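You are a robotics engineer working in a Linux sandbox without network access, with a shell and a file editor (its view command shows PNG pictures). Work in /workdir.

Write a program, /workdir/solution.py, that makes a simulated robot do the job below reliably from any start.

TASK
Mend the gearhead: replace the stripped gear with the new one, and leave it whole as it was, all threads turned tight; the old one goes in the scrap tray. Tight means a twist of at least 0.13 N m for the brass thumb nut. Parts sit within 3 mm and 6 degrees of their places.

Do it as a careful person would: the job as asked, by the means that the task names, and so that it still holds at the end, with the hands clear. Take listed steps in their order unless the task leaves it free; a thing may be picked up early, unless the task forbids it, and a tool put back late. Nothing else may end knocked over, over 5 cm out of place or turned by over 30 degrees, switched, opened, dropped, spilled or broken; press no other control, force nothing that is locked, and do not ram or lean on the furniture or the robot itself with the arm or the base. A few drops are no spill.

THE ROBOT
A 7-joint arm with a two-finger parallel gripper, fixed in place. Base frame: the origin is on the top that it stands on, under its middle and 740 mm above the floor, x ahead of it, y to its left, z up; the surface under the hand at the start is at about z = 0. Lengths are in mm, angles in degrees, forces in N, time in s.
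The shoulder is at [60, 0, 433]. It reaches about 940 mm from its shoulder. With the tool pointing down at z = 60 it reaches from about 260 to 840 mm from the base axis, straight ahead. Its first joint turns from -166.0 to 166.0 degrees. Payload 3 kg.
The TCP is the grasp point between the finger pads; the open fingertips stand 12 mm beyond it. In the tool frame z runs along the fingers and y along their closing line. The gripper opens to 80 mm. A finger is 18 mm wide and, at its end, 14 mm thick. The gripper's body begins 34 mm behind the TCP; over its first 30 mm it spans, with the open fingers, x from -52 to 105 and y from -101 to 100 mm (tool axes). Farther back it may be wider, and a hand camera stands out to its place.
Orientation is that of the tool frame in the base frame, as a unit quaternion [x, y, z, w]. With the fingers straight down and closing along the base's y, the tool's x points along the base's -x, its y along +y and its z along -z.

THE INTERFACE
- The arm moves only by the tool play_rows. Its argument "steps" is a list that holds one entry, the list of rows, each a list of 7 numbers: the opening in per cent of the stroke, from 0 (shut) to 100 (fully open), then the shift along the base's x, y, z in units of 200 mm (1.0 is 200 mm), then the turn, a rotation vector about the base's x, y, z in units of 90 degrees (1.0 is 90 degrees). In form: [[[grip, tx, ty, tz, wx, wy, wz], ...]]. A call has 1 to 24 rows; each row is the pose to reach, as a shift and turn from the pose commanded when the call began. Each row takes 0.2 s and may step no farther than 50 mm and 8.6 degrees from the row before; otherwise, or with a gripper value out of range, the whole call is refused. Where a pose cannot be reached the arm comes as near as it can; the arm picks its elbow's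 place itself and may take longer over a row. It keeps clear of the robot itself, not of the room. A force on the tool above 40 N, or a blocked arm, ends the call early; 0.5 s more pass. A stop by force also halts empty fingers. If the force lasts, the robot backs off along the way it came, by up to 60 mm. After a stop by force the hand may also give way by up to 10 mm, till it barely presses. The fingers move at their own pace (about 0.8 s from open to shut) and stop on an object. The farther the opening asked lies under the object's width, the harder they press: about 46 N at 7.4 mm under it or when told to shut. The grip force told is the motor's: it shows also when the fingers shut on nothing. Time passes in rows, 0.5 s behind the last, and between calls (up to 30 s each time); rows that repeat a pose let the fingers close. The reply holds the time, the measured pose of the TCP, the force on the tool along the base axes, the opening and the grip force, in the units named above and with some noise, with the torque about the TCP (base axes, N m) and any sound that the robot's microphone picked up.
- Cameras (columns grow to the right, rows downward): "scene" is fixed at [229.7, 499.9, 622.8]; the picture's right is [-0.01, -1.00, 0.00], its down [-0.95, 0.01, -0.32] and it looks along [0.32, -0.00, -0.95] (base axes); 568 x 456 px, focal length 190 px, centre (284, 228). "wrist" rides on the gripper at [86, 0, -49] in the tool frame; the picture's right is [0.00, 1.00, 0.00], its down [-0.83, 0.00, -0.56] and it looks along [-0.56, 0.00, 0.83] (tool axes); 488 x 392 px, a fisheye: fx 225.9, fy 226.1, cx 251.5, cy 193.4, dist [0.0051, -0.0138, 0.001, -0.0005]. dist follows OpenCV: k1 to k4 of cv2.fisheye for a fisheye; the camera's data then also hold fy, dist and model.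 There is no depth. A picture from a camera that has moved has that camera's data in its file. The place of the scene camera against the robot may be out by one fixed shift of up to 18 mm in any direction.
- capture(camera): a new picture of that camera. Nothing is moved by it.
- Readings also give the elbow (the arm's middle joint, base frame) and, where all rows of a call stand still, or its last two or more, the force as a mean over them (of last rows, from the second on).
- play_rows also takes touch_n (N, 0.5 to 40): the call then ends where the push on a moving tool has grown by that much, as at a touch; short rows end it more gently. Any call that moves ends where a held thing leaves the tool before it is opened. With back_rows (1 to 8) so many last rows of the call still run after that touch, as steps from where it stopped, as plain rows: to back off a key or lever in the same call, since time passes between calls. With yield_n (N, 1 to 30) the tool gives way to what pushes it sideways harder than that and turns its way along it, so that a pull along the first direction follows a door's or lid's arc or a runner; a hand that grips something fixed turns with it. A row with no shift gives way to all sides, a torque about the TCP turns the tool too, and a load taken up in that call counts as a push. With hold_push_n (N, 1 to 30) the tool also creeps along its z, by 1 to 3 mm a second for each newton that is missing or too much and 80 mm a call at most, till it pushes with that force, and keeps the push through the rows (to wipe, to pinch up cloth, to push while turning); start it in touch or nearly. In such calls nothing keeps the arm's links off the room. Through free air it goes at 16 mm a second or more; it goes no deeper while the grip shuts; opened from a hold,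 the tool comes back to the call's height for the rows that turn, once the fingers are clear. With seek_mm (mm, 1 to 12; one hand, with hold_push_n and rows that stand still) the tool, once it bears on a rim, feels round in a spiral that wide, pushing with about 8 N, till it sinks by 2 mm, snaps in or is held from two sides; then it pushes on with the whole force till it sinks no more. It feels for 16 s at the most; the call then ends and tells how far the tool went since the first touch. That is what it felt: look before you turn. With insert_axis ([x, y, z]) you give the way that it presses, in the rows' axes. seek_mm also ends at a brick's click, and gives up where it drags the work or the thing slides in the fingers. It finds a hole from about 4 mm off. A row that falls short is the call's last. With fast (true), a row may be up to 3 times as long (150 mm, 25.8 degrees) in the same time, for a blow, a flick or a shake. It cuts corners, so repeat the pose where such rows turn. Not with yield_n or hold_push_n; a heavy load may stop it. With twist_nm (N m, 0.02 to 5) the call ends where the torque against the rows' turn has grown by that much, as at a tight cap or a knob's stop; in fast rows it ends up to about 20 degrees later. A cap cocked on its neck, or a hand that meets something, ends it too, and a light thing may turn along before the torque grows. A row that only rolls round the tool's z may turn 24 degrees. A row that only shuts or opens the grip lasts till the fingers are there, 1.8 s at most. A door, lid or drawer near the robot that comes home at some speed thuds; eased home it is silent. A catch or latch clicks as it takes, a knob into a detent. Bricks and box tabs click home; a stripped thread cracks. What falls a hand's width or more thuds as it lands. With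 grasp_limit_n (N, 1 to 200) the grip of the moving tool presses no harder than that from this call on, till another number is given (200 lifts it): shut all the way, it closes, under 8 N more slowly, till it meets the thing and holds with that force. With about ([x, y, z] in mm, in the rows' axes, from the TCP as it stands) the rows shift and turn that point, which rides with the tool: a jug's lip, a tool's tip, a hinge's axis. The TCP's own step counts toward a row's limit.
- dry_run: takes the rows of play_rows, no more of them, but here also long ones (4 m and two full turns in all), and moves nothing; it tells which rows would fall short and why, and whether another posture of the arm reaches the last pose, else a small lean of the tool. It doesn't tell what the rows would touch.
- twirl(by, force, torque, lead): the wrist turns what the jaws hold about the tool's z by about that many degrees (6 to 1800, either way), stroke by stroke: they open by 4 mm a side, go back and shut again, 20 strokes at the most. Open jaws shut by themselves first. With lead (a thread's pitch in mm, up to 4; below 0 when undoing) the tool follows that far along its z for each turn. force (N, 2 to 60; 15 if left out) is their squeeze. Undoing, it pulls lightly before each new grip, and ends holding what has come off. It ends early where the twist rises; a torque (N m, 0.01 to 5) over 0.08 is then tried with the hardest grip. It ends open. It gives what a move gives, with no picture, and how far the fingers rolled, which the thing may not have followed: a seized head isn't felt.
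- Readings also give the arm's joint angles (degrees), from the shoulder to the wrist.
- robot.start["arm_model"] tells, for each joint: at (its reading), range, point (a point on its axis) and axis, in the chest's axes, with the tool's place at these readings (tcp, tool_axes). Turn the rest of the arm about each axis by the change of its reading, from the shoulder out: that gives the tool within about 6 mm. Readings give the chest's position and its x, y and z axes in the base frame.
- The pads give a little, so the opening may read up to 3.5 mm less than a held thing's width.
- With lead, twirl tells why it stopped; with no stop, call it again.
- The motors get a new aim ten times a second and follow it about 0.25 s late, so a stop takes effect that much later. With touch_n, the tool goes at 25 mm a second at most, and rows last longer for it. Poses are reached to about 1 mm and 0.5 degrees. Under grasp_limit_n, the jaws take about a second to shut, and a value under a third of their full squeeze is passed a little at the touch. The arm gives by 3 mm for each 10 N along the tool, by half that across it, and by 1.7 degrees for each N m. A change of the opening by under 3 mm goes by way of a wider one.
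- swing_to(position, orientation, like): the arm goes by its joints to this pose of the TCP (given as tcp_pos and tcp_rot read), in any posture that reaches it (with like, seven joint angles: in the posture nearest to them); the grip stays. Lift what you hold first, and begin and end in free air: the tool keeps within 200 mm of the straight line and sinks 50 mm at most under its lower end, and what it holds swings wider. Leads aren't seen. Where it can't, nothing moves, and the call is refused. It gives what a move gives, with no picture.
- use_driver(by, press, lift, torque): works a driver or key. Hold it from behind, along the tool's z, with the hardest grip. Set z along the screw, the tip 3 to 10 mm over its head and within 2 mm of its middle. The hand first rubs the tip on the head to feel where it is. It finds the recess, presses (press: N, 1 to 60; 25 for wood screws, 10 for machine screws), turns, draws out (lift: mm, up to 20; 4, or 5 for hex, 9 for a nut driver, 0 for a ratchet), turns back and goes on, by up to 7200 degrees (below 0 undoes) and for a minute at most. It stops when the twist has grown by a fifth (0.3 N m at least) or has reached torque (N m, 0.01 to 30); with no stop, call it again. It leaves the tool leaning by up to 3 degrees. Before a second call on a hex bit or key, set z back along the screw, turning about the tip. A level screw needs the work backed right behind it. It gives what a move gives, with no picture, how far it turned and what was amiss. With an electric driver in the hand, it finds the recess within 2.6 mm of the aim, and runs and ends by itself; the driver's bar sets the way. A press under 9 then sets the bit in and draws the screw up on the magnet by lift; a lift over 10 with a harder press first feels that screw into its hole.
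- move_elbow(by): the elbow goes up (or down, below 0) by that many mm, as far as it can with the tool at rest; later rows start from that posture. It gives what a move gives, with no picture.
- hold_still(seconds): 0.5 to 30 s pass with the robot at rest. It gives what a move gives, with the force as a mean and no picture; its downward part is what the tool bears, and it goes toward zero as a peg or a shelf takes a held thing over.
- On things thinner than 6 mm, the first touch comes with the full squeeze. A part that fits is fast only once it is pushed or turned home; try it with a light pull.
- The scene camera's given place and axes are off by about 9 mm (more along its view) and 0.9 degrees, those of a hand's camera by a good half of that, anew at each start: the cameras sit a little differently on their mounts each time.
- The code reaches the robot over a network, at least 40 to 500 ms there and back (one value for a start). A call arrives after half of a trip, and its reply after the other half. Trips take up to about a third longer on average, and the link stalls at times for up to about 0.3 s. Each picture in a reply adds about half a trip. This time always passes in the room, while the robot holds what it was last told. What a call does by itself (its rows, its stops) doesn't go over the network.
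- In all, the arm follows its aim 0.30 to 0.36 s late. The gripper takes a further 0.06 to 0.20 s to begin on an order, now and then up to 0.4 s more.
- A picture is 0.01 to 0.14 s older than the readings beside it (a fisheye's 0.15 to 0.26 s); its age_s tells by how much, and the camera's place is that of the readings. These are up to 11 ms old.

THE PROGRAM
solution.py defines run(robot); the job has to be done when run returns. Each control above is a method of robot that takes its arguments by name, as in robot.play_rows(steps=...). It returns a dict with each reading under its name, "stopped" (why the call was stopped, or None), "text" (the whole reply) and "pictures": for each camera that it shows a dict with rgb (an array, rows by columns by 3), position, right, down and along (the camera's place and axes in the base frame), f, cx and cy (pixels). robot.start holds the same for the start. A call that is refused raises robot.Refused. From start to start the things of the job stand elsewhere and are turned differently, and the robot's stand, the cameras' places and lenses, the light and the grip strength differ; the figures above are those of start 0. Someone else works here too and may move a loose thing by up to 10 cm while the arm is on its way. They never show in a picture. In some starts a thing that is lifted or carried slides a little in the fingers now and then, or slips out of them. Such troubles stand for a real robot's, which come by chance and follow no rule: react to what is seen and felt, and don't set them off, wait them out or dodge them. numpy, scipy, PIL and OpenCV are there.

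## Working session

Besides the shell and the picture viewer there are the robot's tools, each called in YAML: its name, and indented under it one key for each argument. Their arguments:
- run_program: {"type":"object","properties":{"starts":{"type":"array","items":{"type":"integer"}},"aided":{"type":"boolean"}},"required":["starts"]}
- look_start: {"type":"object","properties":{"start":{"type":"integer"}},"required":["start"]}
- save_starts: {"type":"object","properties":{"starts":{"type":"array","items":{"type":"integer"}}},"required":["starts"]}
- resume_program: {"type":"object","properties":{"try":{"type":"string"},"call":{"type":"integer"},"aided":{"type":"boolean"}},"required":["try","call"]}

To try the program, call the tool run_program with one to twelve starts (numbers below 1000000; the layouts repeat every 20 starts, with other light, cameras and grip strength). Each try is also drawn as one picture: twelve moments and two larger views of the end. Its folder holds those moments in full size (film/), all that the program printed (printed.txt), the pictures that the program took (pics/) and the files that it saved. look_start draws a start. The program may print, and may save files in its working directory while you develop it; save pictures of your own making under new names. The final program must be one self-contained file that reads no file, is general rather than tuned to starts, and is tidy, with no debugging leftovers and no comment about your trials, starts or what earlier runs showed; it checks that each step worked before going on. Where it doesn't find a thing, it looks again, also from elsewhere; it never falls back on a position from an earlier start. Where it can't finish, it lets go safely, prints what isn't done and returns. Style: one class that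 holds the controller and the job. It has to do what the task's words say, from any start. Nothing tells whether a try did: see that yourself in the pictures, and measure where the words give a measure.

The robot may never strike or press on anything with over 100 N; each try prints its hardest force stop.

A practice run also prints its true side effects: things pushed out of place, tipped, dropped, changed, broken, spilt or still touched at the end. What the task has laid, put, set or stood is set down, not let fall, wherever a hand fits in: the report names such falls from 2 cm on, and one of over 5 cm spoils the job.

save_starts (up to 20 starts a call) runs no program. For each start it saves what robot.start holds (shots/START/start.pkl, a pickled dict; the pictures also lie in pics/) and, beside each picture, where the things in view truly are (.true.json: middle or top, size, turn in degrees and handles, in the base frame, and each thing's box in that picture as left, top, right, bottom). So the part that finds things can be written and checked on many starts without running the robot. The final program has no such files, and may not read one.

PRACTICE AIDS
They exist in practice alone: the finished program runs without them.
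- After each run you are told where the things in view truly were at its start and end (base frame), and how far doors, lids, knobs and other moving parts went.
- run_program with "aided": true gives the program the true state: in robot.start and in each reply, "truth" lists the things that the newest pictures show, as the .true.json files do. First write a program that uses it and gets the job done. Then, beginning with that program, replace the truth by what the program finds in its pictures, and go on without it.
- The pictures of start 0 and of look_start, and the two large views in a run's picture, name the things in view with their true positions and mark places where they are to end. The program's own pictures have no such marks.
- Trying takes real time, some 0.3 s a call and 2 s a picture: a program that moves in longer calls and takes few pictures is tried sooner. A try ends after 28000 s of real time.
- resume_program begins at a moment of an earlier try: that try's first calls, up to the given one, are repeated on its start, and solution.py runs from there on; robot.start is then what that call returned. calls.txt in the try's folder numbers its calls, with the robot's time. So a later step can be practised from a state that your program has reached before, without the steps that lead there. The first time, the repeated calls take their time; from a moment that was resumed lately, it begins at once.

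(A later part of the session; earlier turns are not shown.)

View /workdir/z.png

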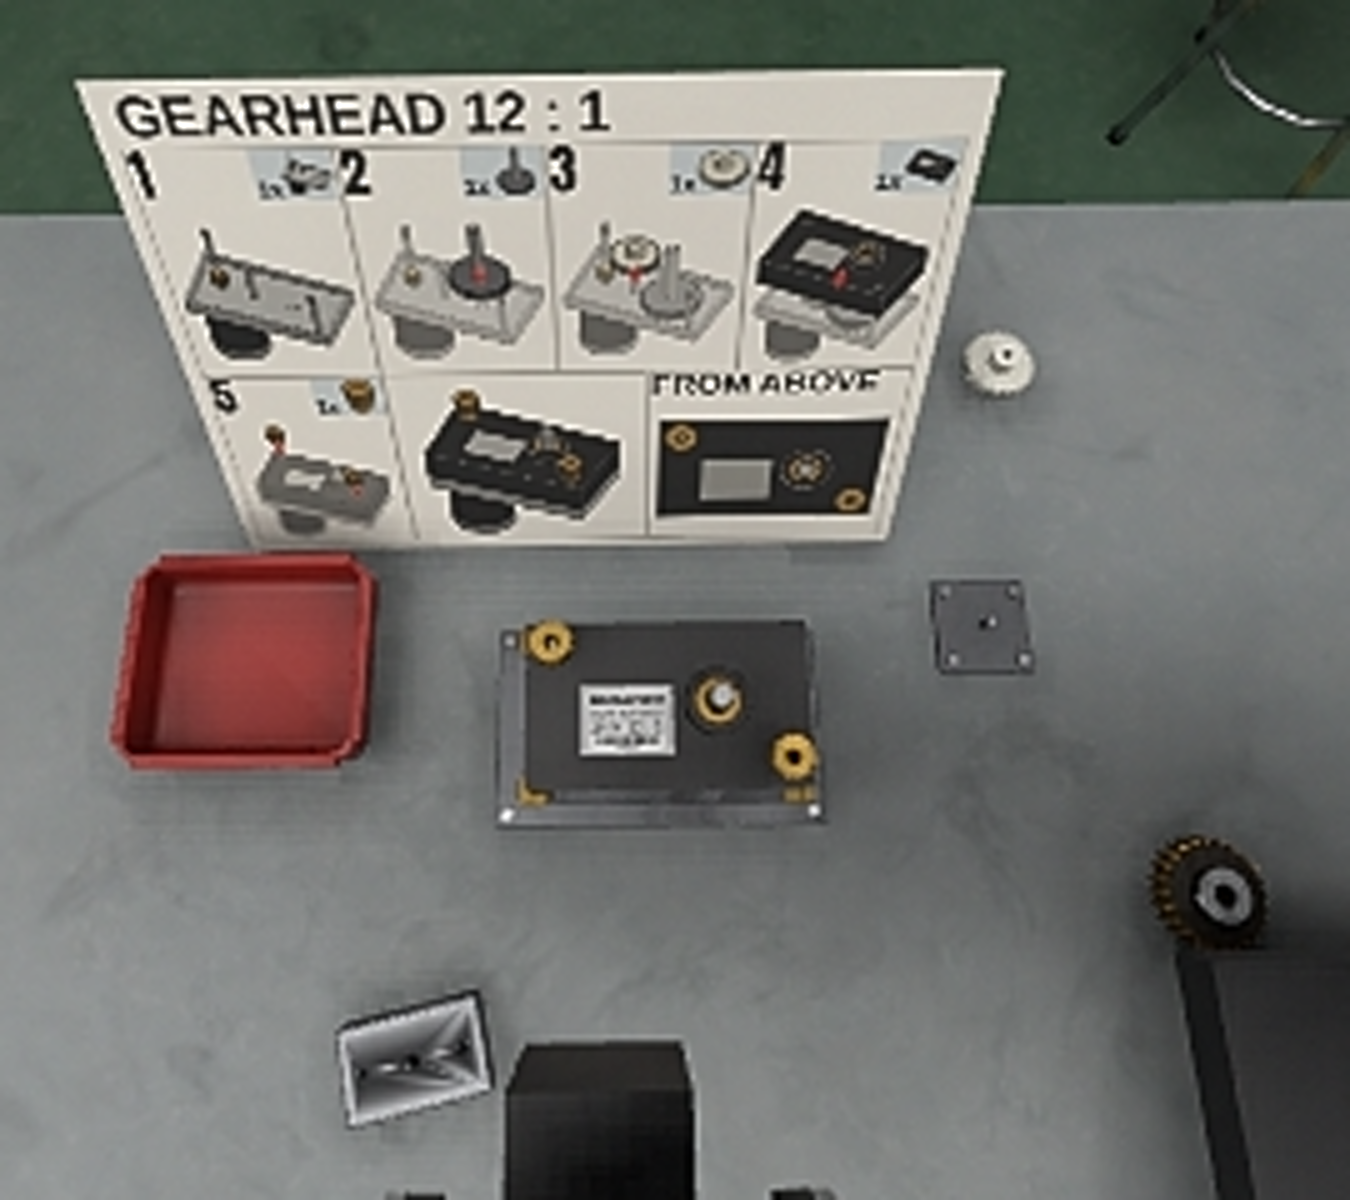

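View /workdir/m_scene0.png

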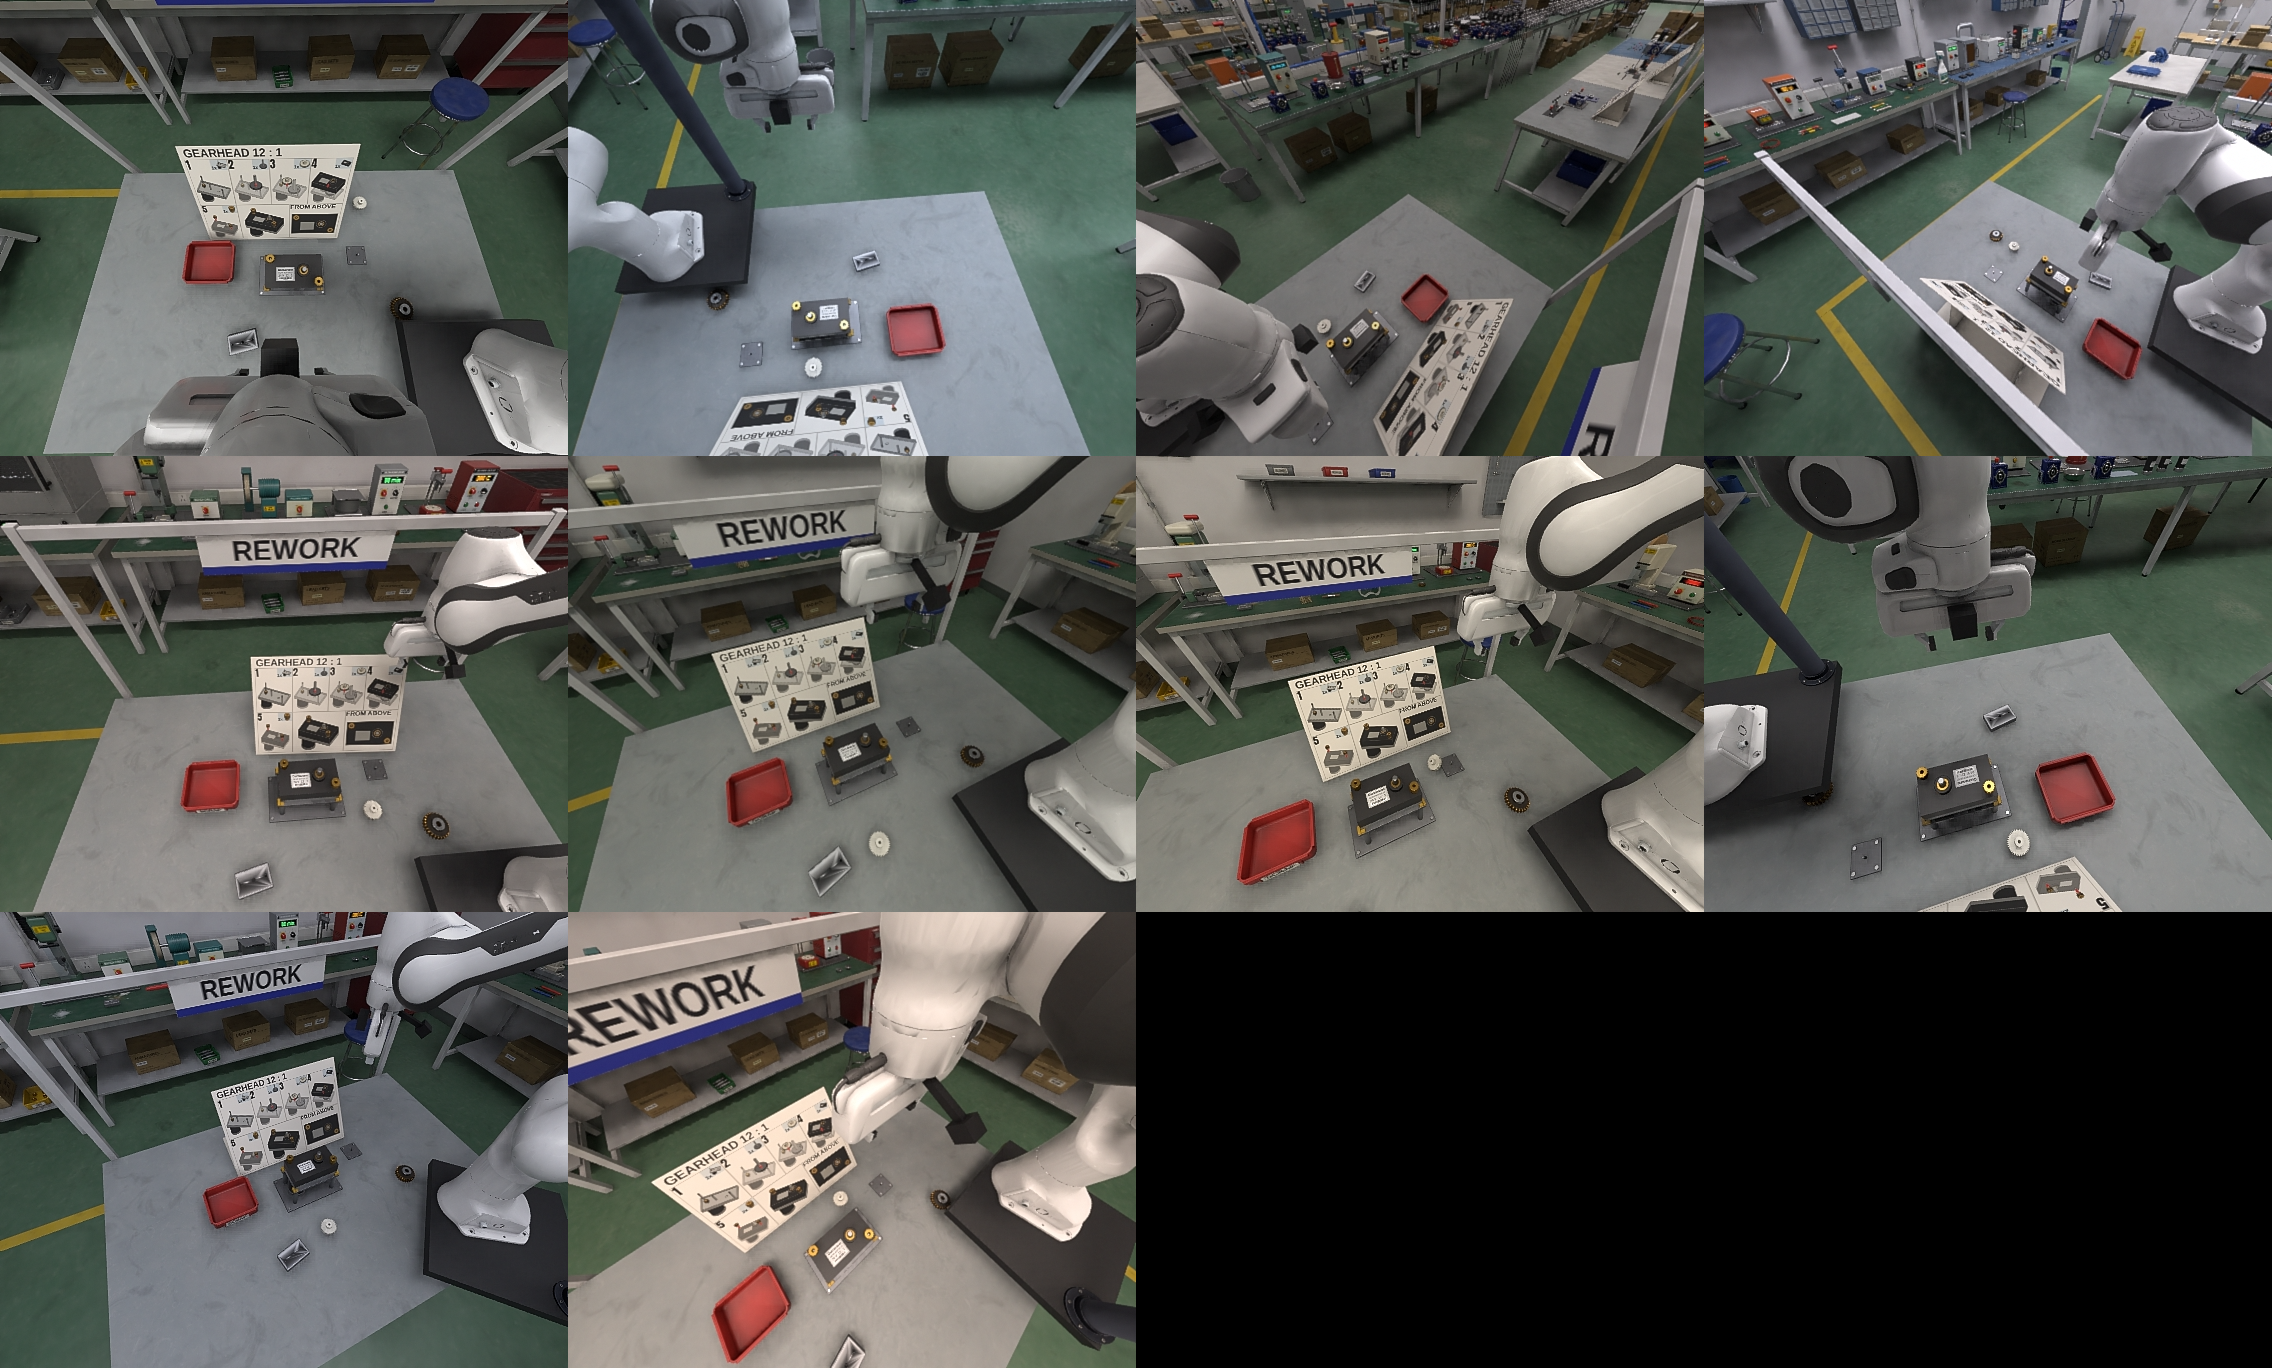

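View /workdir/m_scene1.png

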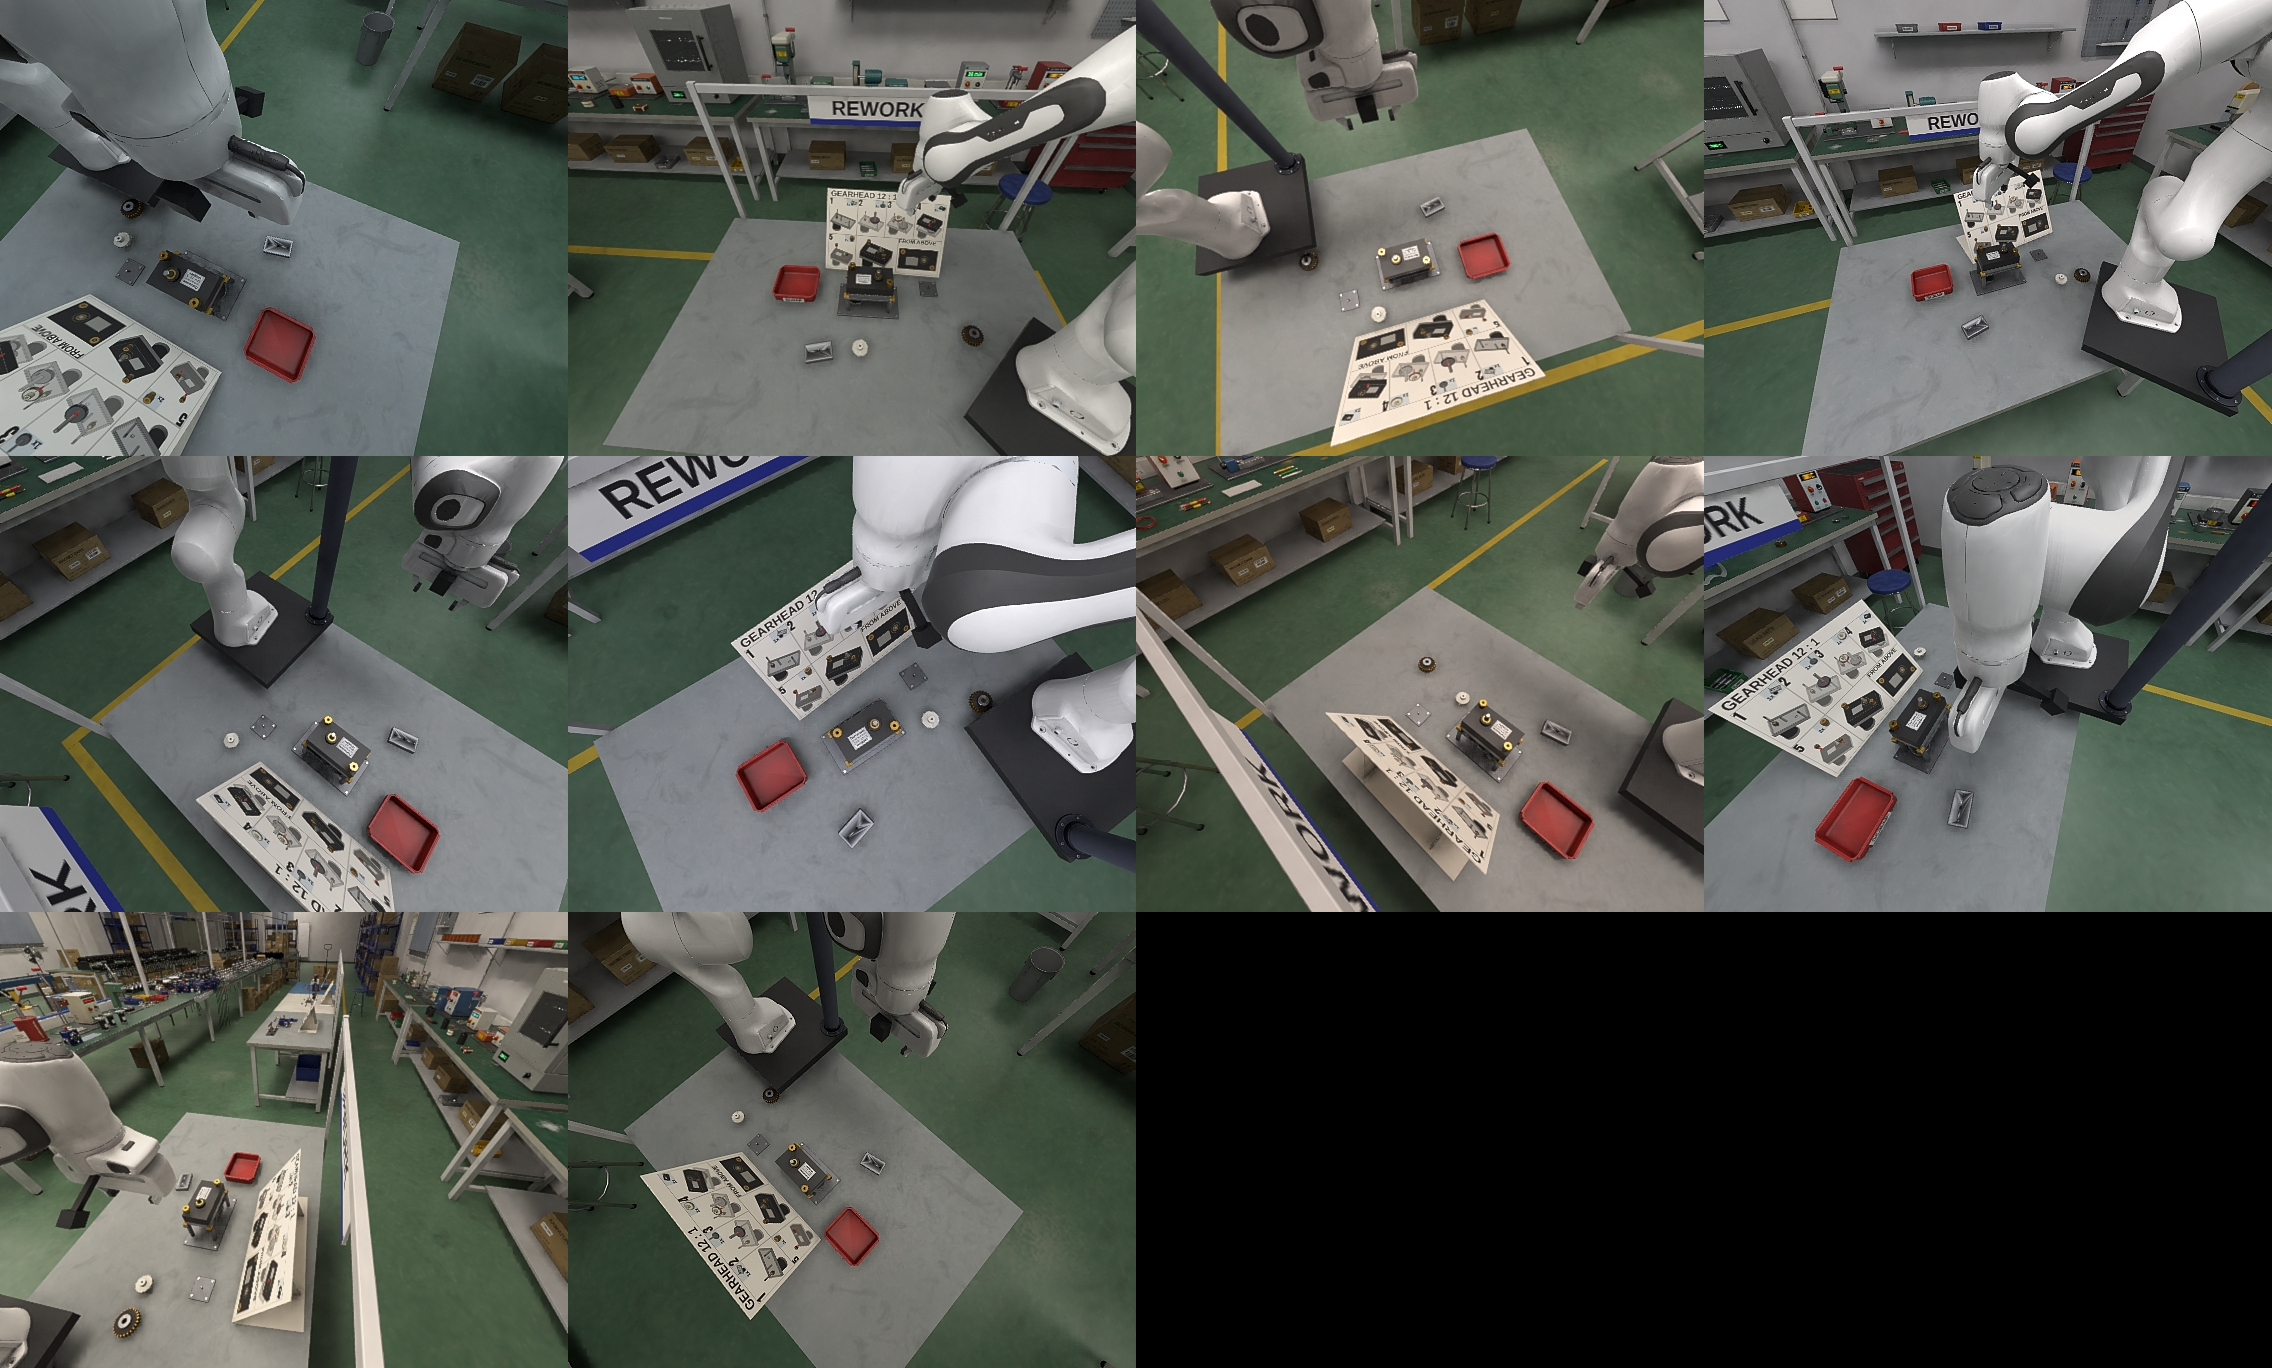

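View /workdir/m_wrist0.png

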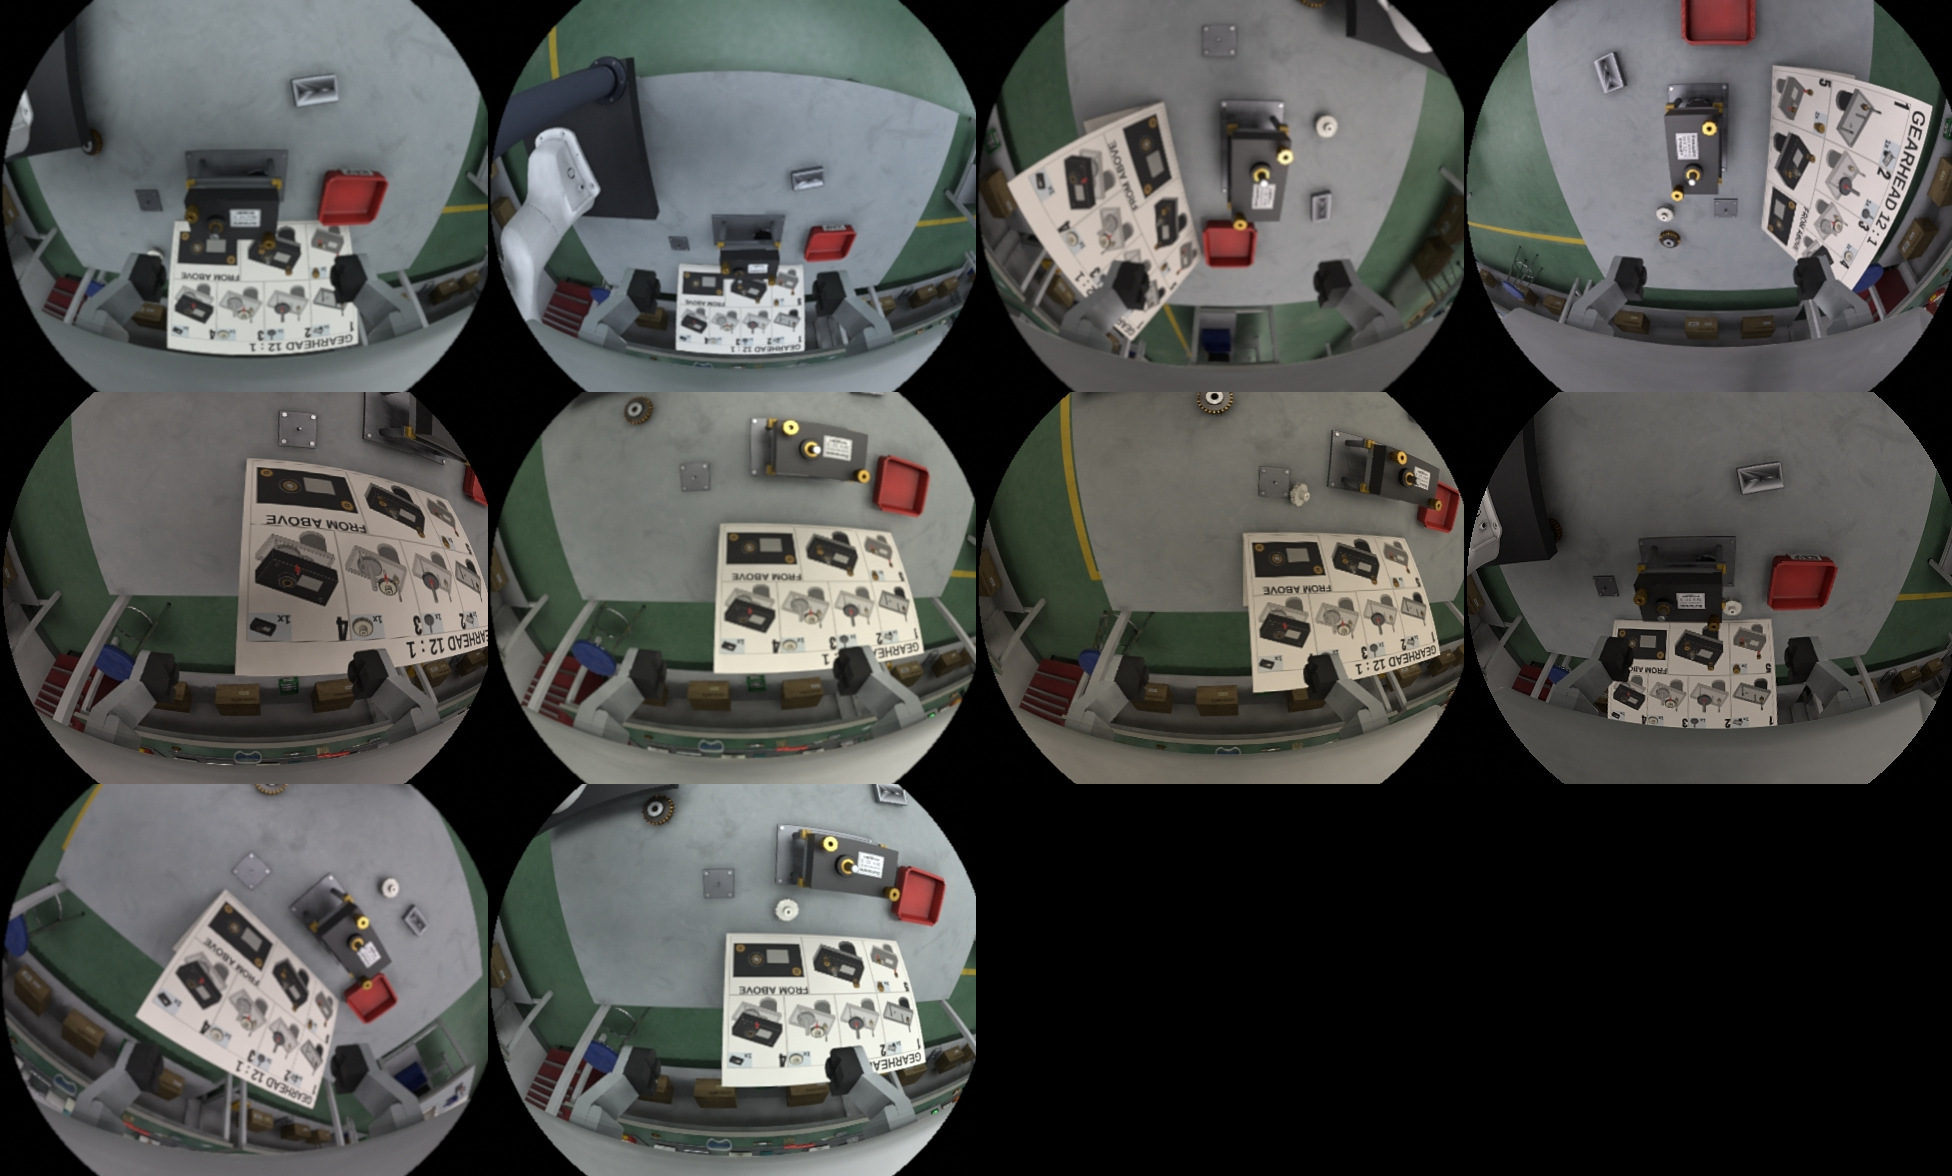

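look_start:
  start: 6

```text
time_s: 0.0
tcp_pos: [411.9, 177.1, 384.6]
tcp_rot: [0.0, 1.0, 0.0, 0.0]
ft_force: [-0.2, 0.0, -0.4]
torque: [-0.06, 0.0, 0.02]
width: 80.2
gripper_force: 0.0
joint angles: [24.6, -23.6, 2.2, 150.4, 1.1, 53.2, 25.9]
elbow: [14.3, -18.8, 754.7]
chest position: [-0.2, -0.1, 433.0]
chest axes: [[1.0, 0.0, 0.0], [0.0, 1.0, 0.0], [0.0, 0.0, 1.0]]
pictures: runs/002_start6/pics/000_scene.png, runs/002_start6/pics/000_wrist.png
```

```bash
cd /workdir; python3 -c "
import json,pickle,numpy as np
for s in range(20):
    d=pickle.load(open(f'shots/{s}/start.pkl','rb'))
    T={}
    for c in ['scene','wrist']:
      for x in json.load(open(f'shots/{s}/pics/000_{c}.true.json'))['things']:
        if 'centre' in x: T[x['name']]=x
    c=T['gearhead cover'];a=np.radians(c['yaw']);R=np.array([[np.cos(a),np.sin(a)],[-np.sin(a),np.cos(a)]])
    f=lambda p:np.round(R@(np.array(p[:2])-c['centre'][:2])).astype(int).tolist()
    print(s,c['centre'][:2],c['yaw'],'base',f([0,0]),{k[:7]:(f(v['centre']),round((v['yaw']-c['yaw']+180)%360-180),v['tilt']) for k,v in T.items() if k in ['new gear','scrap tray','leaflet','mounting block','dirty worm wheel']})
"
python3 -c "
import cv2
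im=cv2.imread('/workdir/shots/6/pics/000_wrist.png')
a=cv2.resize(im[50:150,260:380],None,fx=7,fy=7,interpolation=cv2.INTER_CUBIC)
im=cv2.imread('/workdir/shots/6/pics/000_scene.png')
b=cv2.resize(im[260:360,250:370],None,fx=7,fy=7,interpolation=cv2.INTER_CUBIC)
import numpy as np
cv2.imwrite('/workdir/z.png',np.hstack([a,b]))
"
```

```text
0 [270.0, 480.0] -90.0 base [480, -270] {'new gea': ([240, 239], 61, 0), 'mountin': ([-140, -180], 13, 0), 'leaflet': ([-56, 213], 0, 0), 'scrap t': ([-250, 40], 0, 0)}
1 [270.0, 430.0] -90.0 base [430, -270] {'new gea': ([37, 108], -110, 0)}
2 [380.0, -270.0] 180.0 base [380, -270] {'new gea': ([60, -146], -31, 0), 'leaflet': ([-119, 236], 6, 0)}
3 [470.0, 220.0] 0.0 base [-470, -220] {'new gea': ([219, -98], 161, 0), 'leaflet': ([65, 249], 2, 0), 'scrap t': ([-250, 40], 0, 0)}
4 [320.0, 430.0] -90.0 base [430, -320] {'new gea': ([168, -53], -139, 0), 'leaflet': ([82, 217], -3, 0), 'dirty w': ([320, -100], 13, 0)}
5 [320.0, 380.0] -90.0 base [380, -320] {'new gea': ([-23, -180], 48, 0), 'leaflet': ([-47, 260], 0, 0)}
6 [320.0, 480.0] -90.0 base [480, -320] {'new gea': ([162, 79], 17, 42), 'dirty w': ([320, -100], 13, 0), 'leaflet': ([54, 256], 2, 0)}
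7 [220.0, 480.0] -90.0 base [480, -220] {'new gea': ([-97, 112], -86, 0), 'mountin': ([-140, -180], 13, 0), 'scrap t': ([-250, 40], 0, 0)}
8 [495.0, 43.0] -135.0 base [380, -320] {'new gea': ([-12, -153], -141, 0), 'leaflet': ([11, 219], 0, 0)}
9 [270.0, 480.0] -90.0 base [480, -270] {'new gea': ([76, 109], -37, 0), 'leaflet': ([-12, 264], 0, 0), 'dirty w': ([320, -100], 13, 0)}
10 [270.0, 430.0] -90.0 base [430, -270] {'new gea': ([277, -7], -9, 0), 'mountin': ([-140, -180], 13, 0), 'scrap t': ([-250, 40], 0, 0)}
11 [530.0, 149.0] -135.0 base [480, -269] {'new gea': ([-21, -163], -124, 0), 'leaflet': ([49, 213], -2, 0), 'dirty w': ([320, -100], 13, 0)}
12 [270.0, 480.0] -90.0 base [480, -270] {'new gea': ([124, 126], -32, 0), 'mountin': ([-140, -180], 13, 0)}
13 [495.0, 43.0] -135.0 base [380, -320] {'new gea': ([228, -95], 155, 0), 'mountin': ([-140, -180], 13, 0)}
14 [170.0, 480.0] -90.0 base [480, -170] {'new gea': ([251, 155], -41, 0), 'mountin': ([-140, -180], 13, 0)}
15 [270.0, 430.0] -90.0 base [430, -270] {'new gea': ([172, -64], 77, 0), 'leaflet': ([76, 241], 6, 0)}
16 [470.0, 320.0] 0.0 base [-470, -320] {'new gea': ([140, -75], 3, 0), 'mountin': ([-140, -180], 13, 0)}
17 [320.0, 430.0] -90.0 base [430, -320] {'new gea': ([288, 215], 68, 0), 'mountin': ([-140, -180], 13, 0)}
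18 [480.0, -320.0] 180.0 base [480, -320] {'new gea': ([231, -107], 172, 0), 'leaflet': ([55, 251], 4, 0), 'dirty w': ([320, -100], 13, 0)}
19 [270.0, 480.0] -90.0 base [480, -270] {'new gea': ([337, 42], 133, 0), 'mountin': ([-140, -180], 13, 0)}
```

View /workdir/z.png

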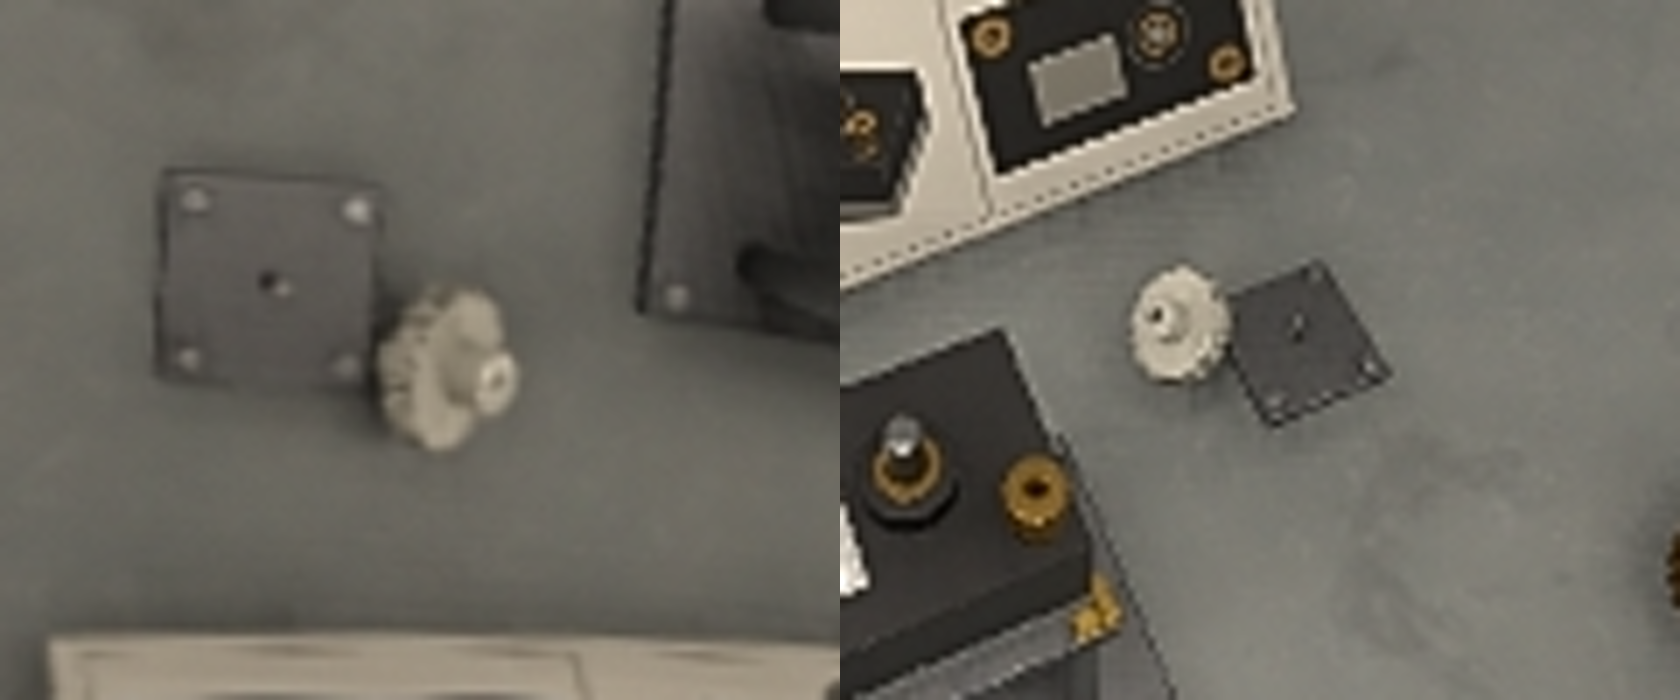

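```bash
mkdir -p /workdir/dev; cd /workdir; cat > dev/base.py <<'EOF'
import numpy as np, cv2, pickle, time
from scipy.spatial.transform import Rotation as Rot

def down(yaw):
    """tool down; yaw = heading of tool x (camera side)"""
    c,s=np.cos(np.radians(yaw)),np.sin(np.radians(yaw))
    return np.array([[c,s,0],[s,-c,0],[0,0,-1.]])

class Dev:
    def __init__(s,robot):
        s.r=robot; s.last=robot.start; s.sync(); s.grip=min(100,s.last['width']/0.8); s.log=[]
    def sync(s):
        s.p=np.array(s.last['tcp_pos'],float); s.R=Rot.from_quat(s.last['tcp_rot']).as_matrix()
    def note(s,o,tag=''):
        s.last=o
        print(tag,'t',o['time_s'],o['tcp_pos'],np.round(Rot.from_quat(o['tcp_rot']).as_euler('xyz',degrees=True),1),'F',o['ft_force'],'T',o['torque'],'w',o['width'],o['gripper_force'],'j7',o['joint angles'][6],'STOP' if o['stopped'] else '',o['stopped'] or '')
        return o
    def go(s,p=None,R=None,w=None,step=40,turn=8,hold=0,tag='go',**kw):
        p=s.p if p is None else np.array(p,float); R=s.R if R is None else R
        if w is not None: s.grip=float(np.clip(w/0.8,0,100))
        while True:
            d=p-s.p; rv=Rot.from_matrix(R@s.R.T).as_rotvec(degrees=True)
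            n=max(1,int(np.ceil(max(np.linalg.norm(d)/step,np.linalg.norm(rv)/turn))))
            m=min(n,24-hold)
            rows=[[s.grip,*(d*k/n/200),*(rv*k/n/90)] for k in range(1,m+1)]
            if m==n: rows+=[rows[-1]]*hold
            o=s.note(s.r.play_rows(steps=[[list(map(float,r)) for r in rows]],**kw),tag)
            if o['stopped']:
                s.sync(); return o
            s.p=s.p+d*m/n; s.R=Rot.from_rotvec(rv*m/n,degrees=True).as_matrix()@s.R
            if m==n: return o
    def snap(s,tag='',cam='wrist'):
        o=s.r.capture(camera=cam)
        s.log.append(dict(tag=tag,pic=o['pictures'][cam],tcp=o.get('tcp_pos',s.last['tcp_pos']),rot=o.get('tcp_rot',s.last['tcp_rot']),truth=o.get('truth'),width=o.get('width')))
        pickle.dump(s.log,open('log.pkl','wb'))
        return o
    def truth(s,name,o=None):
        t=(o or s.r.start)['truth']
        t=t['things'] if isinstance(t,dict) else t
        return [x for x in t if x['name']==name and 'centre' in x]
EOF
cat > dev/e1.py <<'EOF'
def run(robot):
    d=Dev(robot)
    print(robot.start['truth'])
    print([m for m in dir(robot) if not m.startswith('_')])
    c=np.array([270,480,0.])
    o=d.go([270,480,300],down(180),hold=2); print(o['text'], list(o['pictures']))
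    o=d.snap(); print(o['text'],o.keys())
    d.go([270,480,215],down(180),hold=2); d.snap()
    d.go([270,480,215],down(270),hold=2); d.snap()
    d.go([270,480,215],down(180),hold=2)
    d.go([270,480,215],down(90),hold=2); d.snap()
    d.go([330,480,215],down(180),hold=2); d.snap()
    # side look
    Rs=Rot.from_euler('y',-30,degrees=True).as_matrix()@down(180)
    d.go([170,480,215],down(180))
    d.go([190,480,130],Rs,hold=2); d.snap()
    d.go([170,480,330],down(180))
    # leaflet
    d.go([380,630,300],down(180),hold=2); d.snap()
    d.go([380,520,300],down(180),hold=2); d.snap()
    d.go([380,420,300],down(180),hold=2); d.snap()
    d.go([330,240,300],down(180),hold=2); d.snap()
    d.go([330,280,70],down(180),hold=2); d.snap()
    d.go([470,200,80],down(180+20),hold=2); d.snap()
    d.go([470,220,45],Rot.from_euler('z',20,degrees=True).as_matrix()@Rot.from_euler('y',-25,degrees=True).as_matrix()@down(180),hold=2); d.snap()
    d.go([400,200,300],down(180))
EOF
cat dev/base.py dev/e1.py > solution.py
```

```text
(no output)
```

run_program:
  starts: [0]
  aided: true

```text
start 0: the program ran to its end; ended at 50 s after 30 calls; force stops 0; side effects: none; picture: runs/003_start0/film.png
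truly, at the start (base frame, mm): steel output gear middle [270.0, 457.0, 134.0], turned -90.0 degrees; new gear middle [509.0, 240.0, 17.0], turned -29.0 degrees; gearhead cover middle [270.0, 480.0, 130.0], turned -90.0 degrees; brass thumb nut middle [297.0, 536.0, 153.0], turned -90.0 degrees; brass thumb nut middle [243.0, 424.0, 153.0], turned -90.0 degrees; scrap tray top [310.0, 730.0, 4.0], turned -90.0 degrees; gearhead case middle [270.0, 480.0, 83.0], turned -90.0 degrees; mounting block middle [90.0, 620.0, 10.0], turned -77.0 degrees; leaflet middle [483.0, 536.0, 133.0], turned -90.0 degrees; scrap tray middle [310.0, 730.0, 20.0], turned -90.0 degrees
truly, at the end (base frame, mm): steel output gear middle [270.0, 457.0, 134.0], turned -90.0 degrees; new gear middle [509.0, 240.0, 17.0], turned -29.0 degrees; gearhead cover middle [270.0, 480.0, 130.0], turned -90.0 degrees; brass thumb nut middle [297.0, 536.0, 153.0], turned -90.0 degrees; brass thumb nut middle [243.0, 424.0, 153.0], turned -90.0 degrees; scrap tray top [310.0, 730.0, 4.0], turned -90.0 degrees; dirty worm wheel middle [170.0, 160.0, 14.0], turned -77.0 degrees; gearhead case middle [270.0, 480.0, 83.0], turned -90.0 degrees; leaflet middle [483.0, 536.0, 133.0], turned -90.0 degrees
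 0. 180.] F [-0.3, -0.7, -0.5] T [0.01, -0.02, -0.03] w 79.6 0.1 j7 65.9  
time_s: 2.0
tcp_pos: [268.9, 482.4, 298.5]
tcp_rot: [0.0, 1.0, 0.0, 0.0]
ft_force: [-0.3, -0.7, -0.5]
mean force: [0.58, 0.02, 0.21]
torque: [0.01, -0.02, -0.03]
width: 79.6
gripper_force: 0.1
joint angles: [71.9, 7.0, -5.3, 131.2, 1.0, 41.8, 65.9]
elbow: [106.4, 114.6, 735.4]
joints allow a turn about the tool's z of: [50.0, -280.0]
chest position: [-0.0, 0.0, 433.1]
chest axes: [[1.0, 0.0, 0.0], [0.0, 1.0, 0.0], [0.0, 0.0, 1.0]] []
taken dict_keys(['stopped', 'text', 'taken', 'truth', 'pictures'])
go t 4.2 [269.6, 480.9, 214.4] [180.   0. 180.] F [-0.5, -0.4, 0.6] T [-0.01, 0.05, -0.02] w 79.6 0.1 j7 64.8  
go t 8.2 [270.2, 480.0, 215.0] [-1.799e+02 -1.000e-01 -9.000e+01] F [-0.4, -0.5, -0.1] T [0.04, -0.01, 0.02] w 79.6 0.0 j7 -19.9  
go t 12.3 [270.4, 480.0, 214.9] [179.9  -0.  179.9] F [0.7, 0.1, 0.4] T [-0.02, 0.02, 0.01] w 79.6 0.1 j7 63.9  
go t 15.9 [269.9, 479.3, 214.8] [ 1.799e+02 -1.000e-01  9.000e+01] F [0.1, 0.5, 0.4] T [0.02, 0.0, 0.02] w 79.6 0.0 j7 118.6  
go t 19.9 [329.9, 480.3, 215.0] [-1.798e+02 -1.000e-01  1.798e+02] F [-0.3, -0.5, 0.3] T [0.0, 0.02, 0.01] w 79.6 0.1 j7 32.9  
go t 22.0 [170.7, 478.5, 214.9] [-1.800e+02  1.000e-01 -1.799e+02] F [-0.2, -0.8, 0.9] T [0.01, -0.03, 0.01] w 79.6 0.0 j7 49.2  
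go t 24.6 [191.1, 479.8, 129.7] [180.   29.9 180. ] F [-0.2, -0.1, 0.5] T [-0.01, -0.01, 0.01] w 79.6 0.1 j7 81.8  
go t 28.0 [167.6, 480.2, 331.1] [ 179.9    0.  -180. ] F [-0.4, -0.2, -0.3] T [-0.02, 0.0, 0.02] w 79.6 0.1 j7 80.7  
go t 31.6 [378.8, 631.4, 299.4] [ 179.9    0.  -180. ] F [0.2, 0.3, 0.6] T [-0.02, 0.01, 0.0] w 79.6 0.1 j7 45.5  
go t 33.9 [380.2, 519.5, 298.7] [ 179.9    0.  -180. ] F [0.4, -0.1, -0.7] T [-0.03, -0.01, 0.03] w 79.6 0.1 j7 39.4  
go t 36.1 [380.3, 421.3, 299.1] [ 179.9    0.  -180. ] F [0.1, -0.6, 0.2] T [0.0, -0.03, -0.02] w 79.6 0.1 j7 38.4  
go t 38.8 [327.8, 241.5, 299.7] [ 179.9    0.  -180. ] F [-0.3, 0.0, -0.5] T [0.01, -0.02, 0.02] w 79.6 0.2 j7 69.7  
go t 42.1 [329.2, 278.8, 69.5] [180.    0.2 179.9] F [-0.5, 1.2, 0.1] T [0.01, 0.01, 0.01] w 79.6 0.2 j7 108.1  
go t 44.7 [468.9, 200.2, 80.3] [-1.798e+02  1.000e-01 -1.600e+02] F [0.0, -0.2, -0.1] T [-0.05, -0.04, -0.02] w 79.6 0.0 j7 60.4  
go t 47.2 [469.6, 221.4, 45.0] [ 180.    25.  -159.9] F [-0.1, 0.2, -0.2] T [0.04, 0.0, 0.03] w 79.6 0.1 j7 93.5  
go t 49.8 [400.3, 200.6, 298.6] [-179.9    0.3 -179.8] F [-0.4, -0.1, -0.4] T [0.01, 0.01, 0.0] w 79.6 0.0 j7 72.7
```

```bash
cd /workdir; ls -R runs/003_start0; head -c 2500 runs/003_start0/printed.txt; cat runs/003_start0/calls.txt | head -8
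cat > dev/mont.py <<'EOF'
import sys,cv2,numpy as np,glob
def mont(files,out,cols=3,sc=1.5,crop=None,gamma=1.0):
    ims=[]
    for f in files:
        im=cv2.imread(f) if isinstance(f,str) else f
        if crop: im=im[crop[1]:crop[3],crop[0]:crop[2]]
        im=cv2.resize(im,None,fx=sc,fy=sc,interpolation=cv2.INTER_CUBIC)
        if gamma!=1: im=(255*(im/255.)**gamma).astype(np.uint8)
        if isinstance(f,str): cv2.putText(im,f.split('/')[-1][:-4],(4,16),0,0.5,(0,255,255),1)
        ims.append(im)
    h=max(i.shape[0] for i in ims);w=max(i.shape[1] for i in ims)
    ims=[cv2.copyMakeBorder(i,0,h-i.shape[0],0,w-i.shape[1],0) for i in ims]
    while len(ims)%cols: ims.append(ims[0]*0)
    cv2.imwrite(out,np.vstack([np.hstack(ims[i:i+cols]) for i in range(0,len(ims),cols)]))
if __name__=='__main__':
    fs=sorted(glob.glob(sys.argv[1]+'/pics/*wrist.png'))
    a,b=int(sys.argv[2]),int(sys.argv[3])
    mont(fs[a:b],'/workdir/z.png',cols=int(sys.argv[4]) if len(sys.argv)>4 else 3,sc=float(sys.argv[5]) if len(sys.argv)>5 else 1.4,gamma=0.8)
EOF
python3 dev/mont.py runs/003_start0 1 7
```

```text
runs/003_start0:
calls.txt
film
film.png
log.pkl
pics
printed.txt
solution.py

runs/003_start0/film:
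00_0s.png
01_8s.png
02_8s.png
03_16s.png
04_22s.png
05_28s.png
06_28s.png
07_34s.png
08_42s.png
09_48s.png
10_48s.png
11_50s.png

runs/003_start0/pics:
000_scene.json
000_scene.png
000_wrist.json
000_wrist.png
002_wrist.json
002_wrist.png
004_wrist.json
004_wrist.png
007_wrist.json
007_wrist.png
011_wrist.json
011_wrist.png
013_wrist.json
013_wrist.png
017_wrist.json
017_wrist.png
021_wrist.json
021_wrist.png
024_wrist.json
024_wrist.png
026_wrist.json
026_wrist.png
028_wrist.json
028_wrist.png
031_wrist.json
031_wrist.png
033_wrist.json
033_wrist.png
035_wrist.json
035_wrist.png
[{'name': 'steel output gear', 'centre': [270.0, 457.0, 134.0], 'size': [54.0, 54.0, 84.0], 'yaw': -90.0, 'tilt': 0, 'foot_top_z': [93.0, 176.0]}, {'name': 'new gear', 'centre': [509.0, 240.0, 17.0], 'size': [46.0, 46.0, 34.0], 'yaw': -29.0, 'tilt': 0, 'foot_top_z': [0.0, 34.0]}, {'name': 'gearhead cover', 'centre': [270.0, 480.0, 130.0], 'size': [140.0, 80.0, 48.0], 'yaw': -90.0, 'tilt': 0, 'foot_top_z': [106.0, 154.0]}, {'name': 'brass thumb nut', 'centre': [297.0, 536.0, 153.0], 'size': [20.0, 19.0, 24.0], 'yaw': -90.0, 'tilt': 0, 'foot_top_z': [141.0, 165.0]}, {'name': 'brass thumb nut', 'centre': [243.0, 424.0, 153.0], 'size': [20.0, 19.0, 24.0], 'yaw': -90.0, 'tilt': 0, 'foot_top_z': [141.0, 165.0]}, {'name': 'scrap tray', 'top': [310.0, 730.0, 4.0], 'size': [124.0, 104.0], 'yaw': -90.0}, {'name': 'gearhead case', 'centre': [270.0, 480.0, 83.0], 'size': [140.0, 80.0, 140.0], 'yaw': -90.0, 'tilt': 0, 'foot_top_z': [13.0, 153.0]}, {'name': 'mounting block', 'centre': [90.0, 620.0, 10.0], 'size': [80.0, 50.0, 20.0], 'yaw': -77.0, 'tilt': 0, 'foot_top_z': [0.0, 20.0]}, {'name': 'leaflet', 'centre': [483.0, 536.0, 133.0], 'size': [420.0, 193.0, 265.0], 'yaw': -90.0, 'tilt': 0, 'foot_top_z': [0.0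, 265.0]}, {'name': 'scrap tray', 'centre': [310.0, 730.0, 20.0], 'size': [140.0, 120.0, 40.0], 'yaw': -90.0, 'tilt': 0, 'foot_top_z': [0.0, 40.0]}]
['Refused', 'start']
go t 2.0 [268.9, 482.4, 298.5] [180.   0. 180.] F [-0.3, -0.7, -0.5] T [0.01, -0.02, -0.03] w 79.6 0.1 j7 65.9  
time_s: 2.0
tcp_pos: [268.9, 482.4, 298.5]
tcp_rot: [0.0, 1.0, 0.0, 0.0]
ft_force: [-0.3, -0.7, -0.5]
mean force: [0.58, 0.02, 0.21]
torque: [0.01, -0.02, -0.03]
width: 79.6
gripper_force: 0.1
joint angles: [71.9, 7.0, -5.3, 131.2, 1.0, 41.8, 65.9]
elbow: [106.4, 114.6, 735.4]
joints allow a turn about the tool's z of: [50.0, -280.0]
chest position: [-0.0, 0.0, 433.1]
chest axes: [[1.0, 0.0, 0.0], [0.0, 1.0, 0.0], [0.0, 0.0, 1.0]] []
taken dict_keys(['stopped', 'text', 'taken', 'truth', 'pictures'])
go t 4.2 [269.6, 480.9, 214.4] [180.   0. 180.] F [-0.5, -0.4, 0.6] T [-0.01, 0.05, -0.02] w 79.6 0.1 j7 64.8  
go t 8.2 [270.2, 480.0, 215.0] [-1.799e+02 -1.000e-01 -9.000e+01] F [-0.4, -0.5, -0.1] T [0.04, -0.01, 0.02] w 79.6 0.0 j7 -19.9  
go t 12.3 [270.4, 480.0, 214.9] [179.9  -0.  179.9] F [0.7, 0.1, 0.4] T [-0.02, 0.02, 0.01] w 79.6 0.1 j7 63.9  
go t 15.9 [269.9, 479.3, 214.8] [ 1.799e+02 -1.000e-01  9.000e+01] F [0.1, 0.5, 0.4] T [0.02, 0.0, 0.02] w 79.6 0.0 j7 118.6  
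go t 19.9 [3291 2.0 s play_rows
2 2.3 s capture
3 4.2 s play_rows
4 4.5 s capture
5 8.2 s play_rows
6 8.4 s capture
7 12.3 s play_rows
8 15.9 s play_rows
```

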